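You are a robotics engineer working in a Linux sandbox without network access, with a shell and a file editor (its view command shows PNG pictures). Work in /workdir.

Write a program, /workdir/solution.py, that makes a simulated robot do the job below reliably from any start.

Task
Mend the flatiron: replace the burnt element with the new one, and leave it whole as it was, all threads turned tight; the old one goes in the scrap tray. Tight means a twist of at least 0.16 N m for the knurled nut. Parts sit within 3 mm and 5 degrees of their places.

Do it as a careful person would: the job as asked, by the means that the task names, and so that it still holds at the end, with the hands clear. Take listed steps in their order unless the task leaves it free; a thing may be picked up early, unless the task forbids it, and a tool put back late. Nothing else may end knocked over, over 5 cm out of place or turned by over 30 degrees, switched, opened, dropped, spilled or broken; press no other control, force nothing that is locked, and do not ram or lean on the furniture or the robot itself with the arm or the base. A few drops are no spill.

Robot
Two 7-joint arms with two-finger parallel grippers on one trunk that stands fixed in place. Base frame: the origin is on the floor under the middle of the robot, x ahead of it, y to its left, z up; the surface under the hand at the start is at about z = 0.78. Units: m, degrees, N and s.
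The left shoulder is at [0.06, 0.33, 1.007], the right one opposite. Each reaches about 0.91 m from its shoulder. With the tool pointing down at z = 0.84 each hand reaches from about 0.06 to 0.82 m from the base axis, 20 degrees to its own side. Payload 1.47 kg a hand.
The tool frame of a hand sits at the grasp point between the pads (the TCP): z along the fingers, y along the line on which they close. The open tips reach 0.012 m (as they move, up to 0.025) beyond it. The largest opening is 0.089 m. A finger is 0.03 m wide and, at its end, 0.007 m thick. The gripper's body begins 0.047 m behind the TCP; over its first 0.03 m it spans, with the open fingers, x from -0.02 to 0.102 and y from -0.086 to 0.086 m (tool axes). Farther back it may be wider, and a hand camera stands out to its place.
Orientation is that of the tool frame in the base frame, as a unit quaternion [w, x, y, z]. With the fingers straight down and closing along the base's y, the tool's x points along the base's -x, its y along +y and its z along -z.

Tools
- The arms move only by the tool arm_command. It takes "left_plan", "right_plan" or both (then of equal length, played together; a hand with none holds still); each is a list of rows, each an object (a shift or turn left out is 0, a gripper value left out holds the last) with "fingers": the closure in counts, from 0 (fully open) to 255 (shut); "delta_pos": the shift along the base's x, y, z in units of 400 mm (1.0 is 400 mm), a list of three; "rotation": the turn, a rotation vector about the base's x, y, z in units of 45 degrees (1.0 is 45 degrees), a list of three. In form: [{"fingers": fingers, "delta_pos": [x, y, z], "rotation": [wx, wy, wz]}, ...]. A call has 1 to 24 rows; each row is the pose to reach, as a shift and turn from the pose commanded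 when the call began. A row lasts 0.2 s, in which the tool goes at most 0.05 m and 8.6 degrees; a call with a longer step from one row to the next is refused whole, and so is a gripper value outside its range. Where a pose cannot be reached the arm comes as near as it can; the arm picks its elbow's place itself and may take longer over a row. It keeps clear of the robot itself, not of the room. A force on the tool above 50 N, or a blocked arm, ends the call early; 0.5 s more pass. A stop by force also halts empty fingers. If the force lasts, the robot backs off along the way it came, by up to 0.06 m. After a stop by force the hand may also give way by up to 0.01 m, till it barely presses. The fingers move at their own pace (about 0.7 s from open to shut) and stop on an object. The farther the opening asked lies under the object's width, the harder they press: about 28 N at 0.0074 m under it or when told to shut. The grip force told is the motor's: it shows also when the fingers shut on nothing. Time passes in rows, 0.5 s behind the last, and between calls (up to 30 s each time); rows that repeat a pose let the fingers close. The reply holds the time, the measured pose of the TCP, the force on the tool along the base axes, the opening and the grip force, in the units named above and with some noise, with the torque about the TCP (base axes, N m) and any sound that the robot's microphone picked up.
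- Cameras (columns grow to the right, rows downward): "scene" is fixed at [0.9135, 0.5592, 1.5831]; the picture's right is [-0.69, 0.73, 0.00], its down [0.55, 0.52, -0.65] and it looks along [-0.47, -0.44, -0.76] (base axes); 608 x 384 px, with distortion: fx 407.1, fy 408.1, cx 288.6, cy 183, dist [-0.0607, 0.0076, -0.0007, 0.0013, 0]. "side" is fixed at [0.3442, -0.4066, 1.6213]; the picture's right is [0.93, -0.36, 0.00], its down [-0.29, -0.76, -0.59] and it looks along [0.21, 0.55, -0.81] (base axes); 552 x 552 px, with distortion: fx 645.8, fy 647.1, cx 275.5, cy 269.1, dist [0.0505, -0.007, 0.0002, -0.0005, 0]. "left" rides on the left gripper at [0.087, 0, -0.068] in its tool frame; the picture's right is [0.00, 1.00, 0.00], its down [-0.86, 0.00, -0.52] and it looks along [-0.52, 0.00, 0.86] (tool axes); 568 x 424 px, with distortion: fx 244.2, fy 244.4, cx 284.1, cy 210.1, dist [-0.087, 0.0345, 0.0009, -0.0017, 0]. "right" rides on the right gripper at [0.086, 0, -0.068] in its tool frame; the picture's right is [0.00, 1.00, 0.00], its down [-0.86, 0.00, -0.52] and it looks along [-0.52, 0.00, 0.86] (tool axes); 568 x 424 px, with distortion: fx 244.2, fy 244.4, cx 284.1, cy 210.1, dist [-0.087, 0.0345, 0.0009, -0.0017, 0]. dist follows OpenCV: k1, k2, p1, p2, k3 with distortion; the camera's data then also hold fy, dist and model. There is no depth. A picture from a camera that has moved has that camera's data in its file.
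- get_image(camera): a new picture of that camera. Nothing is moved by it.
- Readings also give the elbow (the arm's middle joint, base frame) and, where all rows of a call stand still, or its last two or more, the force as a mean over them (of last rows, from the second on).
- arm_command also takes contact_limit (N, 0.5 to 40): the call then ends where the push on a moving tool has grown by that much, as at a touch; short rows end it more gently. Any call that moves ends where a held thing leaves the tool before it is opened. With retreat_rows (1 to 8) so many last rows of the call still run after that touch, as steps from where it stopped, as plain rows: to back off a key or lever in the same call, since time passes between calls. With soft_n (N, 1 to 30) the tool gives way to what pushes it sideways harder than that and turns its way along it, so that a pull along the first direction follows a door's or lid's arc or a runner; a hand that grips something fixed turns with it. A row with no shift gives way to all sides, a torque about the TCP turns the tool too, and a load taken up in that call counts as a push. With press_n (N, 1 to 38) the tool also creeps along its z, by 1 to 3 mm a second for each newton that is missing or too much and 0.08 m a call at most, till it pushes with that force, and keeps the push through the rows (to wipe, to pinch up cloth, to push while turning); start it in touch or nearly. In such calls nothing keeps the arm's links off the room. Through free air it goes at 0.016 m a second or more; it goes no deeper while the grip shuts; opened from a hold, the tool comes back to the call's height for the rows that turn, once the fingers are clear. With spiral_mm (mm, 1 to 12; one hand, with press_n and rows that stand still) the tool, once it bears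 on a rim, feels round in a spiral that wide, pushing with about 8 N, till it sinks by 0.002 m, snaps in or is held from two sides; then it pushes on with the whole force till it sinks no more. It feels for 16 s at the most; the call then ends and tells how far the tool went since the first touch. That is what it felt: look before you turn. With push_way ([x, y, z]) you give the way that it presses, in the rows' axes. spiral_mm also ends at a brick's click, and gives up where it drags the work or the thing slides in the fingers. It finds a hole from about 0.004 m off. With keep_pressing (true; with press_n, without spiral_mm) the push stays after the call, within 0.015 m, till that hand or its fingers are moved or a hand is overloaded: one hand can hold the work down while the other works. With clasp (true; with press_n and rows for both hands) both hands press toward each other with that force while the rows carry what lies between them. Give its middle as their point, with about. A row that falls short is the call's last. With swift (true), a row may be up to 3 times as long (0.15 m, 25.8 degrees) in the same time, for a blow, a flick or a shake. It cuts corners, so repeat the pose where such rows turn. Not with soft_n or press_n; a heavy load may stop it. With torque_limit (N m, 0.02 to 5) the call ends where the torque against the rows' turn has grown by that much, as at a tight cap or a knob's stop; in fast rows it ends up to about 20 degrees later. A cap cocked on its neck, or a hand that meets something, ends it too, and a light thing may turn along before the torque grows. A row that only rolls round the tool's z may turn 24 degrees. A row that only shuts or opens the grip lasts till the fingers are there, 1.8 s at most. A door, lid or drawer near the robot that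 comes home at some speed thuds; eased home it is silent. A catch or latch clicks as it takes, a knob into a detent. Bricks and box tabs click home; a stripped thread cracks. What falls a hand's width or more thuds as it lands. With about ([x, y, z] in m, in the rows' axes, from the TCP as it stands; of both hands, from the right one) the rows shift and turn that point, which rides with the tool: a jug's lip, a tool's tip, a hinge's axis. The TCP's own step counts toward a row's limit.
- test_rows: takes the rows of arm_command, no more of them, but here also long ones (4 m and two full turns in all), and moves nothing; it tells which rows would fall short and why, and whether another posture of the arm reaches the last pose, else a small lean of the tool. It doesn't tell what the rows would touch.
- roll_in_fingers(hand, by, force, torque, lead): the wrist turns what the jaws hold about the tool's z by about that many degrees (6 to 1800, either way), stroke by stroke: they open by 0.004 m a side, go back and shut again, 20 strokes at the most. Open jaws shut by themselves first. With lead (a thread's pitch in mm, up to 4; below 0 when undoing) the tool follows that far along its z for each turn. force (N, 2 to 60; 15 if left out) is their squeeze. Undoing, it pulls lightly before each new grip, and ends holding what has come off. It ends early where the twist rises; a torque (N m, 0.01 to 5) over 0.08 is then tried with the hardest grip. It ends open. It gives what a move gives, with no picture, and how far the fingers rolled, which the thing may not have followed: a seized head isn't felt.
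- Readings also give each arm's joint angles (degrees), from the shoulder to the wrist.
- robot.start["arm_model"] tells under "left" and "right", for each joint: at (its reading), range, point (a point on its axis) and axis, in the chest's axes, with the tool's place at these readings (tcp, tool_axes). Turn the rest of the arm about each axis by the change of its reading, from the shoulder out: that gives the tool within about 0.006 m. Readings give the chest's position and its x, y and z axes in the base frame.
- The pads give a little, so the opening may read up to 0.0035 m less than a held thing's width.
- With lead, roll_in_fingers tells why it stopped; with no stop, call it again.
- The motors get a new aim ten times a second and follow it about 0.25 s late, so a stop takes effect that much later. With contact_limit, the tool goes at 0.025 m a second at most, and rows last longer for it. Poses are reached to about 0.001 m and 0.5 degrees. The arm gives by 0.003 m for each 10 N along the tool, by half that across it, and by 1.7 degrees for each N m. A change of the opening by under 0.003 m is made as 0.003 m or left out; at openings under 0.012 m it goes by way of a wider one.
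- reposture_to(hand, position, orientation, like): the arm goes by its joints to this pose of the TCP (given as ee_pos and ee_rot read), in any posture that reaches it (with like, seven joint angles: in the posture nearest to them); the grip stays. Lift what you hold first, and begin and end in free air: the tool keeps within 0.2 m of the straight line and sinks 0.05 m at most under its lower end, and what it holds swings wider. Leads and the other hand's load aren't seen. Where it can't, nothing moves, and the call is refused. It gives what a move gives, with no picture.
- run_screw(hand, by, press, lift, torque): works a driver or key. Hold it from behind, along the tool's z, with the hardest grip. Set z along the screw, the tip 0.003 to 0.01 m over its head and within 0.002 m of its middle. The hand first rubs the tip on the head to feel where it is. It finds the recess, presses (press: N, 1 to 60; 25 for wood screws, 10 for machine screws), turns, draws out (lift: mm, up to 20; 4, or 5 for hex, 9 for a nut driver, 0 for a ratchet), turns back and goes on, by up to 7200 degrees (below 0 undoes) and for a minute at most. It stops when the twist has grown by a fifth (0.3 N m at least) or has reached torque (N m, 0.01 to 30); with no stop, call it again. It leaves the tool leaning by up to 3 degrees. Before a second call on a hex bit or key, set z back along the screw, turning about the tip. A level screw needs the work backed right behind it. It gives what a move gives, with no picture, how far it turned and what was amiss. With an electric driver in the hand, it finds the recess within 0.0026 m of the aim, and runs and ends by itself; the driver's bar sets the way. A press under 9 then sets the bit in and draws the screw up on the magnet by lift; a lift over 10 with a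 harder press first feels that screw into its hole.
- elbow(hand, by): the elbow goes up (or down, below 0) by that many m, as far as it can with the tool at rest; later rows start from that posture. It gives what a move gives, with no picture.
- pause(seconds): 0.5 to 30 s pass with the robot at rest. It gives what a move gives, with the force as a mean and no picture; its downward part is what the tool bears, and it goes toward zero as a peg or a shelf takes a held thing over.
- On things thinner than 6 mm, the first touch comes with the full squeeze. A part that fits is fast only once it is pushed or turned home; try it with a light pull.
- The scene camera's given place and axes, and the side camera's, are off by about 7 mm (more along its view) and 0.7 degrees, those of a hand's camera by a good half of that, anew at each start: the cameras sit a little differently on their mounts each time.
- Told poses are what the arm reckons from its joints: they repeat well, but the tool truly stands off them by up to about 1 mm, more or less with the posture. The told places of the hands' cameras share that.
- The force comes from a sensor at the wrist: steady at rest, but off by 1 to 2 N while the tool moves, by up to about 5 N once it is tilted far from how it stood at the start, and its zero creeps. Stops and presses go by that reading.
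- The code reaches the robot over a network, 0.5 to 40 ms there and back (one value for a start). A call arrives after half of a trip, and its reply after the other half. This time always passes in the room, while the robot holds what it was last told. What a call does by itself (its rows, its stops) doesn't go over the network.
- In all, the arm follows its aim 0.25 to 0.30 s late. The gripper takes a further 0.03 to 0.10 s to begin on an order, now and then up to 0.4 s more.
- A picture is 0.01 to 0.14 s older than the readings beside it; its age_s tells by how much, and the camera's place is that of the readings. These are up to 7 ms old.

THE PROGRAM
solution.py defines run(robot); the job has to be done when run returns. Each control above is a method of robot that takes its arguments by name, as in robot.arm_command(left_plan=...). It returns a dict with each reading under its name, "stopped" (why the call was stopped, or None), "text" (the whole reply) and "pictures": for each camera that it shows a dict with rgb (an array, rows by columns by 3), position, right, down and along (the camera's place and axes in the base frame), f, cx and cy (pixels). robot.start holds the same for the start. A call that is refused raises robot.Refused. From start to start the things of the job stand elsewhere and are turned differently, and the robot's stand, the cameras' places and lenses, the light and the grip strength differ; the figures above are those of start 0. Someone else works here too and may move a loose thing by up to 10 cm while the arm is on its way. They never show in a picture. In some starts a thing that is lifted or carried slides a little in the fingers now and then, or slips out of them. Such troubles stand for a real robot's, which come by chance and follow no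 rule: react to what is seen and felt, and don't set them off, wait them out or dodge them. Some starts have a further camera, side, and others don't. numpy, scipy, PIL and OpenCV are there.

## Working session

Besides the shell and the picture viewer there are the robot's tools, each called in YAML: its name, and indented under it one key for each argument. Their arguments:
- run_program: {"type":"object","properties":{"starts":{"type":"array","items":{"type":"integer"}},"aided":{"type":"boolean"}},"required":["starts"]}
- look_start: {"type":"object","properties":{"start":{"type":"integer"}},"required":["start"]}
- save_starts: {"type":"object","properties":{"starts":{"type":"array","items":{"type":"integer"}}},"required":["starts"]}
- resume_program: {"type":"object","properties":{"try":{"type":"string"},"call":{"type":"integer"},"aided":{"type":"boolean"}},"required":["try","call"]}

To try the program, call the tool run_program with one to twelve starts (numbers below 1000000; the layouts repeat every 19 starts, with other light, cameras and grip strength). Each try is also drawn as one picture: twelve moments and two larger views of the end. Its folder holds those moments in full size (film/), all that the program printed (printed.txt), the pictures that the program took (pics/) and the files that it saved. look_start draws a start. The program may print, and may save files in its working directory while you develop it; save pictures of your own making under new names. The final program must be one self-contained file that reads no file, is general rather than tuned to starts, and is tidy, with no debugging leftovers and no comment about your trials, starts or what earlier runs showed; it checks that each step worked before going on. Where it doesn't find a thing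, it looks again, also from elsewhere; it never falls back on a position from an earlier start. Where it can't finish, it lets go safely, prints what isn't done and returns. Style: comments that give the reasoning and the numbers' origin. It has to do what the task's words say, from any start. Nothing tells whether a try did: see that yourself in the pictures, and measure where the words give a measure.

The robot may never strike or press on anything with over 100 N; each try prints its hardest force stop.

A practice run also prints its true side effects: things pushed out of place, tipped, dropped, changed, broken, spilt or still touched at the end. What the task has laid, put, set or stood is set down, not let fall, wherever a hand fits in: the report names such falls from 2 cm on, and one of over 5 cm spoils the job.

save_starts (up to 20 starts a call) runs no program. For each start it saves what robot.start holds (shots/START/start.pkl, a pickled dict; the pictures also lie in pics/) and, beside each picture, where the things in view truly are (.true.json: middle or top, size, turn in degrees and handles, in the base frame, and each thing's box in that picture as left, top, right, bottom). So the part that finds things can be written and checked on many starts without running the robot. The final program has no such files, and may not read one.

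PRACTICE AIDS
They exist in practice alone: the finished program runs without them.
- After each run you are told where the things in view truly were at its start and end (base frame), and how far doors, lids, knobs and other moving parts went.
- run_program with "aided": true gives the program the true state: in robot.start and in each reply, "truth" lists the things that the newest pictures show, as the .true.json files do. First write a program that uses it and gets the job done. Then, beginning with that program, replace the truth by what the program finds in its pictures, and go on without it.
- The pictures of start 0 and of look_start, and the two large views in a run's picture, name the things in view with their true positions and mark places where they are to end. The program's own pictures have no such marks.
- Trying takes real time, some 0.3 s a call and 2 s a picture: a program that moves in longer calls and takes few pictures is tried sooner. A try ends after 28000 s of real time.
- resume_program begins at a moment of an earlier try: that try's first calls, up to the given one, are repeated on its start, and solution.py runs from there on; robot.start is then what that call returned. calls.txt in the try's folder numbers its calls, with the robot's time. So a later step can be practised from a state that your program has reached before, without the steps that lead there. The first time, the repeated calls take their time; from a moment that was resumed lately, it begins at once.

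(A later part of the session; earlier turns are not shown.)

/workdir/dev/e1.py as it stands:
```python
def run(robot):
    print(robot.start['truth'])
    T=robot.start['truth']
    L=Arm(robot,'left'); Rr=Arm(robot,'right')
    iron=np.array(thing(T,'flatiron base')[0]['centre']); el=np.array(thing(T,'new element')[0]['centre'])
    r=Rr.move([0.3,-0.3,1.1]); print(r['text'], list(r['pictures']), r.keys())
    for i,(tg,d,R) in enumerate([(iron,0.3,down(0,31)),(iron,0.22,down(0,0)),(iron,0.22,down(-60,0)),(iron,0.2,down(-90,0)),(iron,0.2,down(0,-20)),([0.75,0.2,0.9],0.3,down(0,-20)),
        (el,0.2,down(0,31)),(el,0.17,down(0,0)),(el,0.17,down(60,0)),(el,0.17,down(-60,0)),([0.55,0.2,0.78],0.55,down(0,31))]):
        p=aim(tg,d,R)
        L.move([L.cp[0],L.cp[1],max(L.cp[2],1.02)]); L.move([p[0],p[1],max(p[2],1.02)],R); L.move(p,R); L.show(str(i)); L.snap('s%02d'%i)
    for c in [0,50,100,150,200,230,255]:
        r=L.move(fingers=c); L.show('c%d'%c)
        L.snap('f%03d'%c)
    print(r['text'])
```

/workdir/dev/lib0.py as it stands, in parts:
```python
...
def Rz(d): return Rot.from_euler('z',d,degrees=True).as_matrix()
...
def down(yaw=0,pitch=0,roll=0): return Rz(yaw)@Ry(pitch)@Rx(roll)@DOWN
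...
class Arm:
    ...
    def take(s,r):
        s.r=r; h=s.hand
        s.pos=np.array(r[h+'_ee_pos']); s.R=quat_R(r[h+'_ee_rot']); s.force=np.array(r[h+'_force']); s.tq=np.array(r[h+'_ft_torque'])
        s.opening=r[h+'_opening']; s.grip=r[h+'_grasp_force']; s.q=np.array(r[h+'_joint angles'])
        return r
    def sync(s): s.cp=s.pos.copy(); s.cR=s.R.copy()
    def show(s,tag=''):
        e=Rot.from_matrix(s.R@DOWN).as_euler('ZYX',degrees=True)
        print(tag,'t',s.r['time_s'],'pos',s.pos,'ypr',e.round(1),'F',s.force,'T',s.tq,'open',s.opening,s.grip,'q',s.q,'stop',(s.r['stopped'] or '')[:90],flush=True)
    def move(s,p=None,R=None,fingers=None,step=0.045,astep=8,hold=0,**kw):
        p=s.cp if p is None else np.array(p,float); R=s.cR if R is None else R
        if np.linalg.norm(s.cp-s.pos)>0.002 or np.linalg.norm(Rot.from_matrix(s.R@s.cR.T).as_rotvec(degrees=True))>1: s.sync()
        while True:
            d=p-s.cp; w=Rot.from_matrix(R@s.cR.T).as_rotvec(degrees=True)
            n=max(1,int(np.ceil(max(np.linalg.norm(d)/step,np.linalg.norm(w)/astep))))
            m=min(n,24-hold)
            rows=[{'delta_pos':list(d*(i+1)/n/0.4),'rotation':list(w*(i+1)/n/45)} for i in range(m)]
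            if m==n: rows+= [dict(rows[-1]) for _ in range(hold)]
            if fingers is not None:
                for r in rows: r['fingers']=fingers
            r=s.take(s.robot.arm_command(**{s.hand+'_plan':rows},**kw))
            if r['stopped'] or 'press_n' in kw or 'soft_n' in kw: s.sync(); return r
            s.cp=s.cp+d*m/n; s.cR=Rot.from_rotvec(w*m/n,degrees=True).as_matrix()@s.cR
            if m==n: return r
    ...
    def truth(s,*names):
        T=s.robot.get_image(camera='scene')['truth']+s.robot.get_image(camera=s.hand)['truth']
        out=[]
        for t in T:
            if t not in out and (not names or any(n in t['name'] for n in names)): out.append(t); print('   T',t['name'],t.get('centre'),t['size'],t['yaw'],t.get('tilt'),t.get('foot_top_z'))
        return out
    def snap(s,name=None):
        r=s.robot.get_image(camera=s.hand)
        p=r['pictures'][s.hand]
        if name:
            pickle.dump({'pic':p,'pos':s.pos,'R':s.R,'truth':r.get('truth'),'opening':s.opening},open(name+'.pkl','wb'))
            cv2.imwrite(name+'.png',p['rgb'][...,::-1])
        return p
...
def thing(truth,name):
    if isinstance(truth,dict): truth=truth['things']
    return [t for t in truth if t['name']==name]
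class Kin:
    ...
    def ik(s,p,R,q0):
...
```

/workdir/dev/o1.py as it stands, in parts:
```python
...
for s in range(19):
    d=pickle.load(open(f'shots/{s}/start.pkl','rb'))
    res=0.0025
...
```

```bash
cd /workdir; R=$(ls -d runs/* | tail -1); echo $R; cut -c1-620 $R/printed.txt | sed 's/ q \[[^]]*\]//; s/(left hand)//; s/\[0.026, 0.025, 0.012\]//; s/\[0.199, 0.108, 0.118\]//; s/pos \[[^]]*\]//' | head -90; wc -l $R/calls.txt
```

```text
runs/009_start0
  2.2s t 526.8  ypr [-36.1   0.4   0. ] F [-0.3 -0.6  0.5] T [ 0.08 -0.03 -0.01] open 0.0319 0.1 stop 
  4.7s t 531.5  ypr [135.6   0.2  -0.1] F [ 1.  -1.1  0. ] T [ 0.01 -0.09 -0.03] open 0.0257 27.7 stop stopped in row 19 : the torque grew by the amount asked; the commanded pose is 
 ["left joints allow a turn about the tool's z of: [140.0, -210.0]", 'stopped in row 19 : the torque grew by the amount asked; the commanded pose is now the measured one']
   T flatiron base [0.54, 0.171, 0.843]  -92.0 0 [0.784, 0.902]
   T knurled nut [0.542, 0.23, 0.894]  20.0 0 [0.888, 0.9]
   T knurled nut [0.538, 0.13, 0.9]  -93.0 0 [0.894, 0.906]
  1.5s t 533.0  ypr [131.5   0.5  -0.1] F [ 0.  -0.6  0. ] T [ 0.03 -0.03 -0.03] open 0.0251 27.9 stop 
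  1.4s t 534.4  ypr [127.6   0.5  -0.1] F [-0.6 -0.5  0. ] T [ 0.07 -0.07  0.02] open 0.0248 28.3 stop 
  1.3s t 535.7  ypr [123.5   0.4   0. ] F [-0.6 -0.5  0.5] T [ 0.03 -0.06  0.03] open 0.0248 27.4 stop 
  1.4s t 537.1  ypr [119.8   0.4   0. ] F [-0.4 -0.6  0. ] T [ 0.09 -0.08  0.04] open 0.0248 27.3 stop 
  1.4s t 538.5  ypr [116.    0.4  -0.1] F [-0.3 -0.1  0.1] T [-0.01 -0.03  0.07] open 0.0248 28.2 stop 
  1.3s t 539.8  ypr [111.9   0.2   0. ] F [ 0.3 -1.1 -0.2] T [ 0.12 -0.01  0.1 ] open 0.0248 28.0 stop 
  1.4s t 541.2  ypr [108.    0.2   0. ] F [-0.2 -0.7  0.2] T [ 0.12 -0.04  0.08] open 0.0248 27.9 stop 
  1.3s t 542.5  ypr [104.    0.3   0. ] F [-0.5 -0.6  0.1] T [ 0.08 -0.1   0.15] open 0.0248 27.8 stop 
  1.4s t 543.9  ypr [100.    0.3   0. ] F [-0.4 -0.5 -0.2] T [ 0.05 -0.07  0.23] open 0.0248 27.4 stop 
  1.4s t 545.3  ypr [96.1  0.3  0. ] F [ 0.  -0.8  0. ] T [ 0.09 -0.07  0.23] open 0.0248 27.9 stop 
   T flatiron base [0.54, 0.171, 0.843]  -92.0 0 [0.784, 0.902]
   T knurled nut [0.542, 0.23, 0.894]  -10.0 0 [0.888, 0.9]
   T knurled nut [0.538, 0.13, 0.9]  -93.0 0 [0.894, 0.906]
  1.0s t 546.3  ypr [95.5  0.3  0. ] F [-0.5 -0.7 -0.1] T [ 0.09 -0.08 -0.02] open 0.0319 0.0 stop 
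   T flatiron base [0.54, 0.171, 0.843]  -92.0 0 [0.784, 0.902]
   T knurled nut [0.542, 0.23, 0.894]  -10.0 0 [0.888, 0.9]
   T knurled nut [0.538, 0.13, 0.9]  -93.0 0 [0.894, 0.906]
  1.1s t 547.4  ypr [95.5  0.3  0. ] F [-0.2 -0.9  0. ] T [ 0.11 -0.07 -0.02] open 0.0248 28.0 stop 
loosen
  1.4s t 548.8  ypr [99.4  0.3  0. ] F [-0.2 -1.   0.1] T [ 0.14 -0.08 -0.22] open 0.0248 27.5 stop 
  1.3s t 550.1  ypr [103.2   0.2   0. ] F [-0.7 -0.6  0. ] T [ 0.04 -0.1  -0.09] open 0.0248 27.5 stop 
  1.4s t 551.5  ypr [107.2   0.2   0. ] F [-0.7 -0.1  0.3] T [-0.01 -0.08 -0.11] open 0.0248 28.1 stop 
  1.4s t 552.9  ypr [111.5   0.2   0. ] F [-0.9 -0.5  0.2] T [ 0.08 -0.13 -0.15] open 0.0248 27.6 stop 
  1.3s t 554.2  ypr [115.5   0.2   0. ] F [-0.6 -1.  -0.1] T [ 0.14 -0.09 -0.09] open 0.0248 27.7 stop 
  1.4s t 555.6  ypr [119.6   0.2   0. ] F [-0.5 -1.   0.2] T [ 0.16 -0.06 -0.07] open 0.0248 28.4 stop 
  1.4s t 557.0  ypr [-150.2    0.1   -0.2] F [-0.5 -1.1  0.4] T [ 0.13 -0.08  0.01] open 0.0248 28.2 stop 
   T flatiron base [0.54, 0.171, 0.843]  -92.0 0 [0.784, 0.902]
   T knurled nut [0.542, 0.23, 0.894]  101.0 0 [0.888, 0.9]
   T knurled nut [0.538, 0.13, 0.9]  -93.0 0 [0.894, 0.906]
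roll t 571.9  ypr [155.4  -0.1  -0.1] F [-0.3 -0.8  0.1] T [ 0.12 -0.04 -0.02] open 0.0375 0.1 stop the twist at the wrist rose to the torque asked for
 ['left_mean force: [-0.23, -0.76, 0.11]', 'fingers rolled: 107.0', 'strokes: 3', 'stopped: the twist at the wrist rose to the torque asked for']
   T flatiron base [0.54, 0.171, 0.843]  -92.0 0 [0.784, 0.902]
   T knurled nut [0.542, 0.23, 0.894]  -13.0 0 [0.888, 0.9]
   T knurled nut [0.538, 0.13, 0.9]  -93.0 0 [0.894, 0.906]
  1.0s t 572.9  ypr [155.4  -0.1  -0.1] F [-0.4 -0.8  0. ] T [ 0.1  -0.06 -0.03] open 0.0257 27.4 stop 
  1.4s t 574.3  ypr [153.1  -0.   -0.1] F [-0.6 -0.6  0. ] T [ 0.06 -0.11  0.21] open 0.026 27.8 stop 
  1.4s t 575.7  ypr [150.1  -0.   -0.1] F [-0.9 -0.4  0.1] T [ 0.02 -0.14  0.19] open 0.026 28.6 stop 
  1.3s t 577.0  ypr [146.8   0.    0. ] F [-0.5 -0.8  0.1] T [ 0.14 -0.08  0.12] open 0.026 27.9 stop 
  1.4s t 578.4  ypr [144.   0.   0.] F [-0.1 -0.6  0.2] T [ 0.13 -0.01  0.08] open 0.026 28.2 stop 
   T flatiron base [0.54, 0.171, 0.843]  -92.0 0 [0.784, 0.902]
   T knurled nut [0.542, 0.23, 0.894]  -14.0 0 [0.888, 0.9]
   T knurled nut [0.538, 0.13, 0.9]  -93.0 0 [0.894, 0.906]
  1.1s t 579.5  ypr [143.5   0.    0. ] F [-0.5 -0.6  0. ] T [ 0.09 -0.08 -0.02] open 0.0329 0.1 stop 
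  3.9s t 592.4  ypr [19.8  0.   0. ] F [-0.9 -0.6 -0.3] T [ 0.05 -0.09 -0.02] open 0.026 27.7 stop 
  3.6s t 596.0  ypr [-39.8  -0.2   0.2] F [-0.4 -0.5 -0.2] T [ 0.09 -0.05 -0.02] open 0.0319 0.1 stop 
  4.0s t 600.0  ypr [20.1 -0.   0.1] F [-0.6 -1.1 -0.2] T [ 0.06 -0.11 -0.03] open 0.0251 28.2 stop 
  3.5s t 603.5  ypr [-39.5  -0.3   0.1] F [-0.1 -0.6 -0.6] T [ 0.08 -0.01 -0.02] open 0.0325 0.0 stop 
  4.0s t 607.5  ypr [19.9 -0.   0.1] F [-3.8 -2.1  0.2] T [ 0.   -0.05  0.  ] open 0.0248 27.4 stop 
  3.6s t 611.1  ypr [-39.5  -0.   -0.1] F [-1.2 -0.8 -0.2] T [ 0.12 -0.18 -0.03] open 0.0319 0.1 stop 
  4.3s t 615.4  ypr [20.   0.2  0. ] F [-3.2 -2.6  0.1] T [ 0.1  -0.11  0.  ] open 0.026 28.4 stop 
  3.6s t 619.0  ypr [-39.6   0.    0.1] F [-0.8 -0.9 -0.1] T [ 0.11 -0.12 -0.03] open 0.0319 0.0 stop 
  4.0s t 623.0  ypr [20.  -0.   0.1] F [-1.  -1.3  0.1] T [ 0.07 -0.09  0.01] open 0.0257 28.1 stop 
  3.5s t 626.5  ypr [-39.7  -0.3  -0. ] F [-0.6 -0.1 -0.1] T [ 0.   -0.09 -0.03] open 0.0329 0.0 stop 
  4.4s t 630.9  ypr [19.9  0.1  0.1] F [-3.2 -2.5  0.4] T [ 0.11 -0.11 -0.01] open 0.0248 27.5 stop 
  3.6s t 634.5  ypr [-39.6  -0.1   0. ] F [-0.5 -0.4  0.4] T [ 0.05 -0.06 -0.02] open 0.0319 0.0 stop 
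  3.5s t 638.0  ypr [19.8  0.   0. ] F [-2.6 -1.9  0.1] T [ 0.05 -0.04 -0.02] open 0.026 28.0 stop 
  3.6s t 641.6  ypr [-39.7  -0.1   0. ] F [-0.3 -0.2  0. ] T [ 0.03 -0.04 -0.02] open 0.0319 0.1 stop 
  1.9s t 643.5  ypr [-115.9   -0.3   -0. ] F [-1.  -1.   0.2] T [ 0.09  0.   -0.1 ] open 0.0248 27.7 stop stopped in row 6 : the torque grew by the amount asked; the commanded pose is n
 ["left joints allow a turn about the tool's z of: [270.0, -90.0]", 'stopped in row 6 : the torque grew by the amount asked; the commanded pose is now the measured one']
   T flatiron base [0.54, 0.171, 0.843]  -92.0 0 [0.784, 0.902]
   T knurled nut [0.542, 0.23, 0.894]  -14.0 0 [0.888, 0.9]
   T knurled nut [0.539, 0.13, 0.894]  -116.0 0 [0.888, 0.9]
  1.4s t 644.9  ypr [-118.3   -0.4    0. ] F [0.3 0.3 0. ] T [ 0.04 -0.02  0.21] open 0.0248 27.2 stop 
  1.4s t 646.3  ypr [-121.4   -0.4    0. ] F [-0.8 -0.6  0.8] T [ 0.11 -0.02  0.29] open 0.0248 27.7 stop 
  1.4s t 647.7  ypr [-124.5   -0.4    0. ] F [-0.2 -0.5  0.4] T [ 0.03 -0.06  0.3 ] open 0.0251 28.1 stop 
  1.3s t 649.0  ypr [-127.5   -0.4    0.1] F [-0.1 -0.8  0.5] T [0.12 0.   0.24] open 0.0251 28.1 stop 
   T flatiron base [0.54, 0.171, 0.843]  -92.0 0 [0.784, 0.902]
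   T knurled nut [0.542, 0.23, 0.894]  -14.0 0 [0.888, 0.9]
   T knurled nut [0.539, 0.13, 0.894]  -121.0 0 [0.888, 0.9]
201 runs/009_start0/calls.txt
```

```bash
cd /workdir
cat > dev/e9.py <<'E'
def q_(R): 
    x,y,z,w=Rot.from_matrix(R).as_quat(); return [w,x,y,z]
def run(robot):
    T=robot.start['truth']; Z=np.array([0,0,1.])
    L=Arm(robot,'left'); Rr=Arm(robot,'right'); K=Kin(robot.start,'left')
    pickle.dump(robot.start,open('start.pkl','wb'))
    Rr.move([0.30,-0.42,1.12]); Rr.show('right')
    L.move([0.47,0.42,1.10],down(0),fingers=250); L.show('S1'); L.snap('s0')
    L.move([0.47,0.08,1.10],down(0)); L.show('S2'); L.snap('s1')
    T=T+L.robot.get_image(camera='scene')['truth']
    b=thing(T,'flatiron base')[0]; yaw=b['yaw']; c=np.array(b['centre'])-0.01*Rz(yaw)[:,0]
    sh=np.array([0.06,0.33,0]); d=c-sh; d[2]=0; r=np.linalg.norm(d); p=sh+d*min(1,0.63/r); p[2]=0.99
    az=np.degrees(np.arctan2(d[1],d[0]))
    def rep(p,y):
        q=K.ik(p,down(y),[-az,20,0,100,0,60,180+y-az]); 
        L.take(robot.reposture_to(hand='left',position=list(p),orientation=q_(down(y)),like=list(q))); L.sync(); L.show('repost'); print(q)
    L.move([p[0],p[1],1.02],down(-45)); rep(p,-45)
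    def roll(deg):
        k=int(np.ceil(abs(deg)/24))
        L.take(robot.arm_command(left_plan=[{'rotation':[0,0,deg*(i+1)/k/45]} for i in range(k)])); L.sync(); L.show('roll')
    L.snap('c0'); roll(-115); L.snap('c1'); roll(-115); L.snap('c2')
    for z in [0.81,0.85,0.915,0.94,0.99]:
        rows=[{'delta_pos':list((sh+d/r*rr+z*Z-L.pos)/0.4)} for rr in np.arange(0.64,0.75,0.005)]
        print(z,robot.test_rows(left_plan=rows)['text'][:200])
    e=thing(T,'new element')[0]; ec=np.array(e['centre']); d=ec-sh; d[2]=0; r=np.linalg.norm(d); p=sh+d*min(1,0.63/r); p[2]=0.99
    L.move(p); L.snap('e0'); roll(150); L.snap('e1'); L.move(p-0.07*Z); L.snap('e2'); L.truth()
E
cat dev/lib0.py dev/e9.py > solution.py
```

```text
(no output)
```

run_program:
  starts: [1,2,3,5,6,9,10,11,13,14,16,17]
  aided: true

```text
start 1: the program ran to its end; ended at 26 s after 26 calls; force stops 0; side effects: none; picture: runs/010_start1/film.png
truly, at the start (base frame, m): flatiron base middle [0.667, 0.179, 0.843], turned -81.0 degrees; new element middle [0.609, 0.426, 0.801], turned 139.0 degrees; chrome hood middle [0.667, 0.179, 0.812], turned -81.0 degrees; red flatiron handle middle [0.664, 0.198, 0.853], turned -81.0 degrees; knurled nut middle [0.657, 0.238, 0.894], turned -81.0 degrees; knurled nut middle [0.674, 0.139, 0.894], turned -81.0 degrees; scrap top [0.628, -0.1, 0.784], turned -80.0 degrees; scrap tray middle [0.628, -0.1, 0.791], turned -80.0 degrees
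truly, at the end (base frame, m): flatiron base middle [0.667, 0.179, 0.843], turned -81.0 degrees; new element middle [0.609, 0.426, 0.801], turned 139.0 degrees; chrome hood middle [0.667, 0.179, 0.812], turned -81.0 degrees; red flatiron handle middle [0.664, 0.198, 0.853], turned -81.0 degrees; knurled nut middle [0.657, 0.238, 0.894], turned -81.0 degrees; knurled nut middle [0.674, 0.139, 0.894], turned -81.0 degrees; scrap top [0.628, -0.1, 0.784], turned -80.0 degrees; element rest middle [0.666, 0.492, 0.788], turned -87.0 degrees; plastic cup middle [0.83, 0.57, 0.83], turned -90.0 degrees; grey silicone mat middle [0.667, 0.179, 0.782], turned -81.0 degrees; flatiron leaflet middle [0.92, 0.267, 0.913], turned -78.0 degrees
7.7 pos [0.6654 0.189  0.9899] ypr [-160.2    0.1   -0.1] F [-0.1 -0.1  0. ] T [ 0.01  0.   -0.01] open 0.0007 0.0 q [ 3.  31.3 15.  71.5 -8.  78.2 37.2] stop 
roll t 19.4 pos [0.6653 0.1892 0.9902] ypr [84.9  0.   0. ] F [ 0.  -0.1 -0.1] T [ 0.01  0.01 -0.01] open 0.0007 0.1 q [ -9.9  34.6  35.   70.9 -19.4  80.1 -71.7] stop 
0.81 left hand would fall short: row 19, 20, 21, 22 (row 19: the arm is stretched; short by 0.007 m and 0.0 degrees; no clear posture reaches the last pose from here; it does with the tool turned by [-3.0,
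0.85 left hand would fall short: row 18, 19, 20, 21, 22 (row 18: the arm is stretched; short by 0.006 m and 0.0 degrees; no clear posture reaches the last pose from here; it does with the tool turned by [-
0.915 left hand would fall short: row 15, 16, 17, 18, 19, 20, 21, 22 (row 15: the arm is stretched; short by 0.004 m and 0.0 degrees; no clear posture reaches the last pose from here; it does with the tool 
0.94 left hand would fall short: row 14, 15, 16, 17, 18, 19, 20, 21, 22 (row 14: the arm is stretched; short by 0.006 m and 0.0 degrees; no clear posture reaches the last pose from here; it does with the t
0.99 left hand would fall short: row 11, 12, 13, 14, 15, 16, 17, 18, 19, 20, 21, 22 (row 11: the arm is stretched; short by 0.007 m and 0.0 degrees; no clear posture reaches the last pose from here; it doe
roll t 24.8 pos [0.6088 0.426  0.9895] ypr [-124.9   -0.2    0.2] F [ 0.  -0.1  0.1] T [0.01 0.01 0.  ] open 0.0007 0.1 q [-21.9  16.6  13.9  92.7  -3.9  71.2  47.8] stop 
   T flatiron base [0.667, 0.179, 0.843] [0.199, 0.108, 0.118] -81.0 0 [0.784, 0.902]
   T new element [0.609, 0.426, 0.801] [0.183, 0.094, 0.016] 139.0 6 [0.782, 0.82]
   T chrome hood [0.667, 0.179, 0.812] [0.198, 0.107, 0.04] -81.0 0 [0.792, 0.832]
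   T red flatiron handle [0.664, 0.198, 0.853] [0.145, 0.026, 0.07] -81.0 0 [0.818, 0.888]
   T knurled nut [0.657, 0.238, 0.894] [0.026, 0.025, 0.012] -81.0 0 [0.888, 0.9]
   T knurled nut [0.674, 0.139, 0.894] [0.026, 0.025, 0.012] -81.0 0 [0.888, 0.9]
   T scrap None [0.229, 0.129] -80.0 None None
   T element rest [0.666, 0.492, 0.788] [0.21, 0.11, 0.016] -87.0 0 [0.78, 0.796]
   T plastic cup [0.83, 0.57, 0.83] [0.074, 0.072, 0.1] -90.0 0 [0.78, 0.88]
   T grey silicone mat [0.667, 0.179, 0.782] [0.25, 0.15, 0.004] -81.0 0 [0.78, 0.784]
   T flatiron leaflet [0.92, 0.267, 0.913] [0.42, 0.193, 0.265] -78.0 0 [0.78, 1.045]
   T measuring jug [1.01, 0.53, 0.852] [0.173, 0.12, 0.145] 110.0 0 [0.78, 0.925]

start 2: the program ran to its end; ended at 25 s after 26 calls; force stops 0; side effects: none; picture: runs/010_start2/film.png
truly, at the start (base frame, m): flatiron base middle [0.731, 0.202, 0.843], turned -93.0 degrees; new element middle [0.702, 0.558, 0.804], turned 164.0 degrees; chrome hood middle [0.731, 0.202, 0.812], turned -93.0 degrees; red flatiron handle middle [0.732, 0.221, 0.853], turned -93.0 degrees; knurled nut middle [0.734, 0.261, 0.894], turned -93.0 degrees; knurled nut middle [0.729, 0.161, 0.894], turned -93.0 degrees; scrap top [0.692, -0.136, 0.784], turned -76.0 degrees; scrap tray middle [0.692, -0.136, 0.791], turned -76.0 degrees
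truly, at the end (base frame, m): flatiron base middle [0.731, 0.202, 0.843], turned -93.0 degrees; new element middle [0.702, 0.558, 0.804], turned 164.0 degrees; chrome hood middle [0.731, 0.202, 0.812], turned -93.0 degrees; red flatiron handle middle [0.732, 0.221, 0.853], turned -93.0 degrees; knurled nut middle [0.734, 0.261, 0.894], turned -93.0 degrees; knurled nut middle [0.729, 0.161, 0.894], turned -93.0 degrees; scrap top [0.692, -0.136, 0.784], turned -76.0 degrees; element rest middle [0.705, 0.49, 0.788], turned -118.0 degrees; plastic cup middle [0.88, 0.57, 0.83], turned -90.0 degrees; grey silicone mat middle [0.731, 0.202, 0.782], turned -93.0 degrees; measuring jug middle [1.06, 0.53, 0.852], turned 110.0 degrees; flatiron leaflet middle [0.97, 0.267, 0.913], turned -78.0 degrees
 18.0 pos [0.6801 0.2207 0.99  ] ypr [-160.2    0.    -0.1] F [ 0.  -0.4  0.3] T [0.05 0.   0.01] open 0.0012 0.1 q [-1.5 33.9 17.7 67.8 -9.9 79.8 35. ] stop 
roll t 19.9 pos [0.6809 0.2215 0.9906] ypr [84.9  0.1  0.1] F [ 0.2 -0.2  0.3] T [0.06 0.01 0.01] open 0.0012 0.0 q [-11.6  37.   34.5  67.  -20.   81.7 -74.9] stop 
0.81 left hand would fall short: row 19, 20, 21, 22 (row 19: the arm is stretched; short by 0.006 m and 0.0 degrees; no clear posture reaches the last pose from here; it does with the tool turned by [-3.0,
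0.85 left hand would fall short: row 18, 19, 20, 21, 22 (row 18: the arm is stretched; short by 0.006 m and 0.0 degrees; no clear posture reaches the last pose from here; it does with the tool turned by [-
0.915 left hand would fall short: row 15, 16, 17, 18, 19, 20, 21, 22 (row 15: the arm is stretched; short by 0.004 m and 0.0 degrees; no clear posture reaches the last pose from here; it does with the tool 
0.94 left hand would fall short: row 14, 15, 16, 17, 18, 19, 20, 21, 22 (row 14: the arm is stretched; short by 0.005 m and 0.0 degrees; no clear posture reaches the last pose from here; it does with the t
0.99 left hand would fall short: row 11, 12, 13, 14, 15, 16, 17, 18, 19, 20, 21, 22 (row 11: the arm is stretched; short by 0.007 m and 0.0 degrees; no clear posture reaches the last pose from here; it doe
roll t 24.1 pos [0.653  0.5409 0.989 ] ypr [-125.    -0.     0.3] F [-0.1  0.  -0.3] T [ 0.02 -0.02  0.  ] open 0.0012 0.0 q [-24.3  32.7   7.   68.5  -3.7  78.9  37.4] stop 
   T flatiron base [0.731, 0.202, 0.843] [0.199, 0.108, 0.118] -93.0 0 [0.784, 0.902]
   T new element [0.702, 0.558, 0.804] [0.183, 0.094, 0.016] 164.0 0 [0.796, 0.813]
   T chrome hood [0.731, 0.202, 0.812] [0.198, 0.107, 0.04] -93.0 0 [0.792, 0.832]
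   T red flatiron handle [0.732, 0.221, 0.853] [0.145, 0.026, 0.07] -93.0 0 [0.818, 0.888]
   T knurled nut [0.734, 0.261, 0.894] [0.026, 0.025, 0.012] -93.0 0 [0.888, 0.9]
   T knurled nut [0.729, 0.161, 0.894] [0.026, 0.025, 0.012] -93.0 0 [0.888, 0.9]
   T scrap None [0.229, 0.129] -76.0 None None
   T element rest [0.705, 0.49, 0.788] [0.21, 0.11, 0.016] -118.0 0 [0.78, 0.796]
   T plastic cup [0.88, 0.57, 0.83] [0.074, 0.072, 0.1] -90.0 0 [0.78, 0.88]
   T grey silicone mat [0.731, 0.202, 0.782] [0.25, 0.15, 0.004] -93.0 0 [0.78, 0.784]
   T measuring jug [1.06, 0.53, 0.852] [0.173, 0.12, 0.145] 110.0 0 [0.78, 0.925]
   T flatiron leaflet [0.97, 0.267, 0.913] [0.42, 0.193, 0.265] -78.0 0 [0.78, 1.045]

start 3: the program ran to its end; ended at 27 s after 26 calls; force stops 0; side effects: none; picture: runs/010_start3/film.png
truly, at the start (base frame, m): flatiron base middle [0.607, 0.152, 0.843], turned -104.0 degrees; new element middle [0.554, 0.41, 0.798], turned 114.0 degrees; chrome hood middle [0.607, 0.152, 0.812], turned -104.0 degrees; red flatiron handle middle [0.612, 0.171, 0.853], turned -104.0 degrees; knurled nut middle [0.621, 0.21, 0.894], turned -104.0 degrees; knurled nut middle [0.598, 0.113, 0.894], turned -104.0 degrees; scrap top [0.538, -0.157, 0.784], turned -98.0 degrees; scrap tray middle [0.538, -0.157, 0.791], turned -98.0 degrees; grey silicone mat middle [0.607, 0.152, 0.782], turned -104.0 degrees; element rest middle [0.621, 0.443, 0.788], turned -73.0 degrees
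truly, at the end (base frame, m): flatiron base middle [0.607, 0.152, 0.843], turned -104.0 degrees; new element middle [0.554, 0.41, 0.798], turned 114.0 degrees; chrome hood middle [0.607, 0.152, 0.812], turned -104.0 degrees; red flatiron handle middle [0.612, 0.171, 0.853], turned -104.0 degrees; knurled nut middle [0.621, 0.21, 0.894], turned -104.0 degrees; knurled nut middle [0.598, 0.113, 0.894], turned -104.0 degrees; scrap top [0.538, -0.157, 0.784], turned -98.0 degrees; element rest middle [0.621, 0.443, 0.788], turned -73.0 degrees; plastic cup middle [0.78, 0.52, 0.83], turned -90.0 degrees; grey silicone mat middle [0.607, 0.152, 0.782], turned -104.0 degrees; flatiron leaflet middle [0.87, 0.217, 0.913], turned -78.0 degrees
 pos [0.6099 0.1619 0.9902] ypr [-160.1    0.2    0. ] F [0.6 0.  0.3] T [-0.02  0.08  0.01] open 0.0017 0.0 q [ 4.7 20.3 15.1 87.6 -5.6 72.7 40.5] stop 
roll t 22.1 pos [0.6091 0.162  0.9896] ypr [84.7 -0.1 -0.2] F [ 0.1  0.2 -0.6] T [-0.04  0.02  0.  ] open 0.0017 0.1 q [ -6.8  21.8  29.5  87.8 -11.1  73.1 -71.2] stop 
0.81 left hand would fall short: row 19, 20, 21, 22 (row 19: the arm is stretched; short by 0.007 m and 0.0 degrees; no clear posture reaches the last pose from here; it does with the tool turned by [-3.0,
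0.85 left hand would fall short: row 18, 19, 20, 21, 22 (row 18: the arm is stretched; short by 0.007 m and 0.0 degrees; no clear posture reaches the last pose from here; it does with the tool turned by [-
0.915 left hand would fall short: row 15, 16, 17, 18, 19, 20, 21, 22 (row 15: the arm is stretched; short by 0.005 m and 0.0 degrees; no clear posture reaches the last pose from here; it does with the tool 
0.94 left hand would fall short: row 14, 15, 16, 17, 18, 19, 20, 21, 22 (row 14: the arm is stretched; short by 0.006 m and 0.0 degrees; no clear posture reaches the last pose from here; it does with the t
0.99 left hand would fall short: row 11, 12, 13, 14, 15, 16, 17, 18, 19, 20, 21, 22 (row 11: the arm is stretched; short by 0.007 m and 0.0 degrees; no clear posture reaches the last pose from here; it doe
roll t 25.9 pos [0.5545 0.4092 0.9904] ypr [-124.9    0.1    0.1] F [0.6 0.1 0.2] T [-0.02  0.1  -0.01] open 0.0017 0.0 q [-19.8   5.1  11.1 107.1  -1.1  67.8  46.8] stop 
   T flatiron base [0.607, 0.152, 0.843] [0.199, 0.108, 0.118] -104.0 0 [0.784, 0.902]
   T new element [0.554, 0.41, 0.798] [0.183, 0.094, 0.016] 114.0 13 [0.777, 0.819]
   T chrome hood [0.607, 0.152, 0.812] [0.198, 0.107, 0.04] -104.0 0 [0.792, 0.832]
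   T red flatiron handle [0.612, 0.171, 0.853] [0.145, 0.026, 0.07] -104.0 0 [0.818, 0.888]
   T knurled nut [0.621, 0.21, 0.894] [0.026, 0.025, 0.012] -104.0 0 [0.888, 0.9]
   T knurled nut [0.598, 0.113, 0.894] [0.026, 0.025, 0.012] -104.0 0 [0.888, 0.9]
   T scrap None [0.229, 0.129] -98.0 None None
   T element rest [0.621, 0.443, 0.788] [0.21, 0.11, 0.016] -73.0 0 [0.78, 0.796]
   T plastic cup [0.78, 0.52, 0.83] [0.074, 0.072, 0.1] -90.0 0 [0.78, 0.88]
   T grey silicone mat [0.607, 0.152, 0.782] [0.25, 0.15, 0.004] -104.0 0 [0.78, 0.784]
   T flatiron leaflet [0.87, 0.217, 0.913] [0.42, 0.193, 0.265] -78.0 0 [0.78, 1.045]
   T measuring jug [0.96, 0.48, 0.852] [0.173, 0.12, 0.145] 110.0 0 [0.78, 0.925]

start 5: the program ran to its end; ended at 25 s after 26 calls; force stops 0; side effects: none; picture: runs/010_start5/film.png
truly, at the start (base frame, m): flatiron base middle [0.641, 0.145, 0.843], turned -61.0 degrees; new element middle [0.641, 0.389, 0.805], turned -32.0 degrees; chrome hood middle [0.641, 0.145, 0.812], turned -61.0 degrees; red flatiron handle middle [0.632, 0.161, 0.853], turned -61.0 degrees; knurled nut middle [0.613, 0.197, 0.894], turned -61.0 degrees; knurled nut middle [0.661, 0.109, 0.894], turned -61.0 degrees; scrap top [0.655, -0.186, 0.784], turned -82.0 degrees; scrap tray middle [0.655, -0.186, 0.791], turned -82.0 degrees
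truly, at the end (base frame, m): flatiron base middle [0.641, 0.145, 0.843], turned -61.0 degrees; new element middle [0.641, 0.389, 0.805], turned -32.0 degrees; chrome hood middle [0.641, 0.145, 0.812], turned -61.0 degrees; red flatiron handle middle [0.632, 0.161, 0.853], turned -61.0 degrees; knurled nut middle [0.613, 0.197, 0.894], turned -61.0 degrees; knurled nut middle [0.661, 0.109, 0.894], turned -61.0 degrees; scrap top [0.655, -0.186, 0.784], turned -82.0 degrees; element rest middle [0.646, 0.423, 0.788], turned -79.0 degrees; plastic cup middle [0.83, 0.52, 0.83], turned -90.0 degrees; grey silicone mat middle [0.641, 0.145, 0.782], turned -61.0 degrees; flatiron leaflet middle [0.92, 0.217, 0.913], turned -78.0 degrees; measuring jug middle [1.01, 0.48, 0.852], turned 110.0 degrees
 18.3 pos [0.6361 0.1542 0.9889] ypr [-160.4   -0.2   -0. ] F [0.1 0.2 0.1] T [-0.02  0.    0.02] open 0.0015 0.1 q [ 4.5 26.9 16.8 78.4 -7.6 75.9 41. ] stop 
roll t 19.9 pos [0.636  0.1541 0.9897] ypr [84.8 -0.1  0.1] F [-0.2  0.3 -0.1] T [-0.06 -0.04  0.01] open 0.0015 0.1 q [ -6.9  29.5  33.1  78.  -16.1  77.3 -68.8] stop 
0.81 left hand would fall short: row 19, 20, 21, 22 (row 19: the arm is stretched; short by 0.007 m and 0.0 degrees; no clear posture reaches the last pose from here; it does with the tool turned by [-3.0,
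0.85 left hand would fall short: row 18, 19, 20, 21, 22 (row 18: the arm is stretched; short by 0.007 m and 0.0 degrees; no clear posture reaches the last pose from here; it does with the tool turned by [-
0.915 left hand would fall short: row 15, 16, 17, 18, 19, 20, 21, 22 (row 15: the arm is stretched; short by 0.004 m and 0.0 degrees; no clear posture reaches the last pose from here; it does with the tool 
0.94 left hand would fall short: row 14, 15, 16, 17, 18, 19, 20, 21, 22 (row 14: the arm is stretched; short by 0.005 m and 0.0 degrees; no clear posture reaches the last pose from here; it does with the t
0.99 left hand would fall short: row 11, 12, 13, 14, 15, 16, 17, 18, 19, 20, 21, 22 (row 11: the arm is stretched; short by 0.007 m and 0.0 degrees; no clear posture reaches the last pose from here; it doe
roll t 23.8 pos [0.6415 0.3888 0.9907] ypr [-125.    -0.     0.3] F [0.1 0.3 0.4] T [-0.05  0.02  0.01] open 0.0015 0.0 q [-12.5  21.9   8.4  84.7  -3.1  73.4  51.2] stop 
   T flatiron base [0.641, 0.145, 0.843] [0.199, 0.108, 0.118] -61.0 0 [0.784, 0.902]
   T new element [0.641, 0.389, 0.805] [0.183, 0.094, 0.016] -32.0 5 [0.788, 0.822]
   T chrome hood [0.641, 0.145, 0.812] [0.198, 0.107, 0.04] -61.0 0 [0.792, 0.832]
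   T red flatiron handle [0.632, 0.161, 0.853] [0.145, 0.026, 0.07] -61.0 0 [0.818, 0.888]
   T knurled nut [0.613, 0.197, 0.894] [0.026, 0.025, 0.012] -61.0 0 [0.888, 0.9]
   T knurled nut [0.661, 0.109, 0.894] [0.026, 0.025, 0.012] -61.0 0 [0.888, 0.9]
   T scrap None [0.229, 0.129] -82.0 None None
   T element rest [0.646, 0.423, 0.788] [0.21, 0.11, 0.016] -79.0 0 [0.78, 0.796]
   T plastic cup [0.83, 0.52, 0.83] [0.074, 0.072, 0.1] -90.0 0 [0.78, 0.88]
   T grey silicone mat [0.641, 0.145, 0.782] [0.25, 0.15, 0.004] -61.0 0 [0.78, 0.784]
   T flatiron leaflet [0.92, 0.217, 0.913] [0.42, 0.193, 0.265] -78.0 0 [0.78, 1.045]
   T measuring jug [1.01, 0.48, 0.852] [0.173, 0.12, 0.145] 110.0 0 [0.78, 0.925]

start 6: the program ran to its end; ended at 25 s after 26 calls; force stops 0; side effects: none; picture: runs/010_start6/film.png
truly, at the start (base frame, m): flatiron base middle [0.712, 0.124, 0.843], turned -100.0 degrees; new element middle [0.737, 0.375, 0.804], turned -126.0 degrees; chrome hood middle [0.712, 0.124, 0.812], turned -100.0 degrees; red flatiron handle middle [0.715, 0.143, 0.853], turned -100.0 degrees; knurled nut middle [0.722, 0.183, 0.894], turned -100.0 degrees; knurled nut middle [0.705, 0.084, 0.894], turned -100.0 degrees; scrap top [0.741, -0.152, 0.784], turned -90.0 degrees; grey silicone mat middle [0.712, 0.124, 0.782], turned -100.0 degrees
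truly, at the end (base frame, m): flatiron base middle [0.712, 0.124, 0.843], turned -100.0 degrees; new element middle [0.737, 0.375, 0.804], turned -126.0 degrees; chrome hood middle [0.712, 0.124, 0.812], turned -100.0 degrees; red flatiron handle middle [0.715, 0.143, 0.853], turned -100.0 degrees; knurled nut middle [0.722, 0.183, 0.894], turned -100.0 degrees; knurled nut middle [0.705, 0.084, 0.894], turned -100.0 degrees; scrap top [0.741, -0.152, 0.784], turned -90.0 degrees; element rest middle [0.761, 0.427, 0.788], turned -92.0 degrees; grey silicone mat middle [0.712, 0.124, 0.782], turned -100.0 degrees; plastic cup middle [0.93, 0.52, 0.83], turned -90.0 degrees; flatiron leaflet middle [1.02, 0.217, 0.913], turned -78.0 degrees; measuring jug middle [1.11, 0.48, 0.852], turned 110.0 degrees
 18.2 pos [0.6631 0.1484 0.9899] ypr [-160.    -0.1   -0. ] F [ 0.6 -0.1  0.5] T [ 0.02  0.09 -0.01] open 0.0012 0.0 q [ 5.9 33.8 16.7 67.7 -9.3 79.8 41.6] stop 
roll t 19.8 pos [0.6634 0.1483 0.9894] ypr [84.7  0.1 -0.2] F [0.1 0.3 0.2] T [-0.04  0.02 -0.01] open 0.0012 0.0 q [ -4.6  36.5  33.8  67.8 -19.6  80.9 -68.4] stop 
0.81 left hand would fall short: row 19, 20, 21, 22 (row 19: the arm is stretched; short by 0.007 m and 0.0 degrees; no clear posture reaches the last pose from here; it does with the tool turned by [-3.0,
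0.85 left hand would fall short: row 18, 19, 20, 21, 22 (row 18: the arm is stretched; short by 0.006 m and 0.0 degrees; no clear posture reaches the last pose from here; it does with the tool turned by [-
0.915 left hand would fall short: row 15, 16, 17, 18, 19, 20, 21, 22 (row 15: the arm is stretched; short by 0.004 m and 0.0 degrees; no clear posture reaches the last pose from here; it does with the tool 
0.94 left hand would fall short: row 14, 15, 16, 17, 18, 19, 20, 21, 22 (row 14: the arm is stretched; short by 0.006 m and 0.0 degrees; no clear posture reaches the last pose from here; it does with the t
0.99 left hand would fall short: row 11, 12, 13, 14, 15, 16, 17, 18, 19, 20, 21, 22 (row 11: the arm is stretched; short by 0.007 m and 0.0 degrees; no clear posture reaches the last pose from here; it doe
roll t 23.5 pos [0.6889 0.3729 0.9909] ypr [-124.7   -0.1    0.1] F [0.1 0.5 0.4] T [-0.08  0.01 -0.02] open 0.0012 0.0 q [-9.3 33.1  8.2 67.7 -4.4 79.4 53.7] stop 
   T flatiron base [0.712, 0.124, 0.843] [0.199, 0.108, 0.118] -100.0 0 [0.784, 0.902]
   T new element [0.737, 0.375, 0.804] [0.183, 0.094, 0.016] -126.0 0 [0.796, 0.813]
   T chrome hood [0.712, 0.124, 0.812] [0.198, 0.107, 0.04] -100.0 0 [0.792, 0.832]
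   T red flatiron handle [0.715, 0.143, 0.853] [0.145, 0.026, 0.07] -100.0 0 [0.818, 0.888]
   T knurled nut [0.722, 0.183, 0.894] [0.026, 0.025, 0.012] -100.0 0 [0.888, 0.9]
   T knurled nut [0.705, 0.084, 0.894] [0.026, 0.025, 0.012] -100.0 0 [0.888, 0.9]
   T scrap None [0.229, 0.129] -90.0 None None
   T element rest [0.761, 0.427, 0.788] [0.21, 0.11, 0.016] -92.0 0 [0.78, 0.796]
   T grey silicone mat [0.712, 0.124, 0.782] [0.25, 0.15, 0.004] -100.0 0 [0.78, 0.784]
   T plastic cup [0.93, 0.52, 0.83] [0.074, 0.072, 0.1] -90.0 0 [0.78, 0.88]
   T flatiron leaflet [1.02, 0.217, 0.913] [0.42, 0.193, 0.265] -78.0 0 [0.78, 1.045]
   T measuring jug [1.11, 0.48, 0.852] [0.173, 0.12, 0.145] 110.0 0 [0.78, 0.925]

start 9: the program ran to its end; ended at 20 s after 26 calls; force stops 0; side effects: none; picture: runs/010_start9/film.png
truly, at the start (base frame, m): flatiron base middle [0.586, 0.191, 0.843], turned -70.0 degrees; new element middle [0.592, 0.486, 0.805], turned -62.0 degrees; chrome hood middle [0.586, 0.191, 0.812], turned -70.0 degrees; red flatiron handle middle [0.58, 0.209, 0.853], turned -70.0 degrees; knurled nut middle [0.566, 0.247, 0.894], turned -70.0 degrees; knurled nut middle [0.6, 0.153, 0.894], turned -70.0 degrees; scrap top [0.547, -0.097, 0.784], turned -88.0 degrees; grey silicone mat middle [0.586, 0.191, 0.782], turned -70.0 degrees; element rest middle [0.633, 0.482, 0.788], turned -95.0 degrees; scrap tray middle [0.547, -0.097, 0.791], turned -88.0 degrees
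truly, at the end (base frame, m): flatiron base middle [0.586, 0.191, 0.843], turned -70.0 degrees; new element middle [0.592, 0.486, 0.805], turned -62.0 degrees; chrome hood middle [0.586, 0.191, 0.812], turned -70.0 degrees; red flatiron handle middle [0.58, 0.209, 0.853], turned -70.0 degrees; knurled nut middle [0.566, 0.247, 0.894], turned -70.0 degrees; knurled nut middle [0.6, 0.153, 0.894], turned -70.0 degrees; scrap top [0.547, -0.097, 0.784], turned -88.0 degrees; element rest middle [0.633, 0.482, 0.788], turned -95.0 degrees; plastic cup middle [0.78, 0.57, 0.83], turned -90.0 degrees; grey silicone mat middle [0.586, 0.191, 0.782], turned -70.0 degrees; flatiron leaflet middle [0.87, 0.267, 0.913], turned -78.0 degrees
roll t 12.9 pos [0.5827 0.2012 0.9898] ypr [-160.3    0.    -0.2] F [-0.3  0.  -0.2] T [ 0.02 -0.05  0.  ] open 0.0012 0.0 q [ 5.1 12.7  9.8 97.6 -2.4 70.  35.2] stop 
roll t 14.6 pos [0.5824 0.2007 0.9899] ypr [84.7 -0.  -0.2] F [-0.3 -0.1  0.2] T [ 0.02 -0.04  0.  ] open 0.0012 0.1 q [ -3.6  12.8  19.6  98.1  -4.6  69.6 -78.2] stop 
0.81 left hand would fall short: row 19, 20, 21, 22 (row 19: the arm is stretched; short by 0.007 m and 0.0 degrees; no clear posture reaches the last pose from here; it does with the tool turned by [-3.0,
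0.85 left hand would fall short: row 18, 19, 20, 21, 22 (row 18: the arm is stretched; short by 0.007 m and 0.0 degrees; no clear posture reaches the last pose from here; it does with the tool turned by [-
0.915 left hand would fall short: row 15, 16, 17, 18, 19, 20, 21, 22 (row 15: the arm is stretched; short by 0.004 m and 0.0 degrees; no clear posture reaches the last pose from here; it does with the tool 
0.94 left hand would fall short: row 14, 15, 16, 17, 18, 19, 20, 21, 22 (row 14: the arm is stretched; short by 0.006 m and 0.0 degrees; no clear posture reaches the last pose from here; it does with the t
0.99 left hand would fall short: row 11, 12, 13, 14, 15, 16, 17, 18, 19, 20, 21, 22 (row 11: the arm is stretched; short by 0.007 m and 0.0 degrees; no clear posture reaches the last pose from here; it doe
roll t 18.8 pos [0.5918 0.4854 0.9899] ypr [-125.    -0.     0.3] F [ 0.  -0.3 -0.4] T [0.05 0.   0.  ] open 0.0012 0.1 q [-8.7 15.6 -8.9 93.6  2.7 70.9 36.9] stop 
   T flatiron base [0.586, 0.191, 0.843] [0.199, 0.108, 0.118] -70.0 0 [0.784, 0.902]
   T new element [0.592, 0.486, 0.805] [0.183, 0.094, 0.016] -62.0 12 [0.779, 0.831]
   T chrome hood [0.586, 0.191, 0.812] [0.198, 0.107, 0.04] -70.0 0 [0.792, 0.832]
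   T red flatiron handle [0.58, 0.209, 0.853] [0.145, 0.026, 0.07] -70.0 0 [0.818, 0.888]
   T knurled nut [0.566, 0.247, 0.894] [0.026, 0.025, 0.012] -70.0 0 [0.888, 0.9]
   T knurled nut [0.6, 0.153, 0.894] [0.026, 0.025, 0.012] -70.0 0 [0.888, 0.9]
   T scrap None [0.229, 0.129] -88.0 None None
   T element rest [0.633, 0.482, 0.788] [0.21, 0.11, 0.016] -95.0 0 [0.78, 0.796]
   T plastic cup [0.78, 0.57, 0.83] [0.074, 0.072, 0.1] -90.0 0 [0.78, 0.88]
   T grey silicone mat [0.586, 0.191, 0.782] [0.25, 0.15, 0.004] -70.0 0 [0.78, 0.784]
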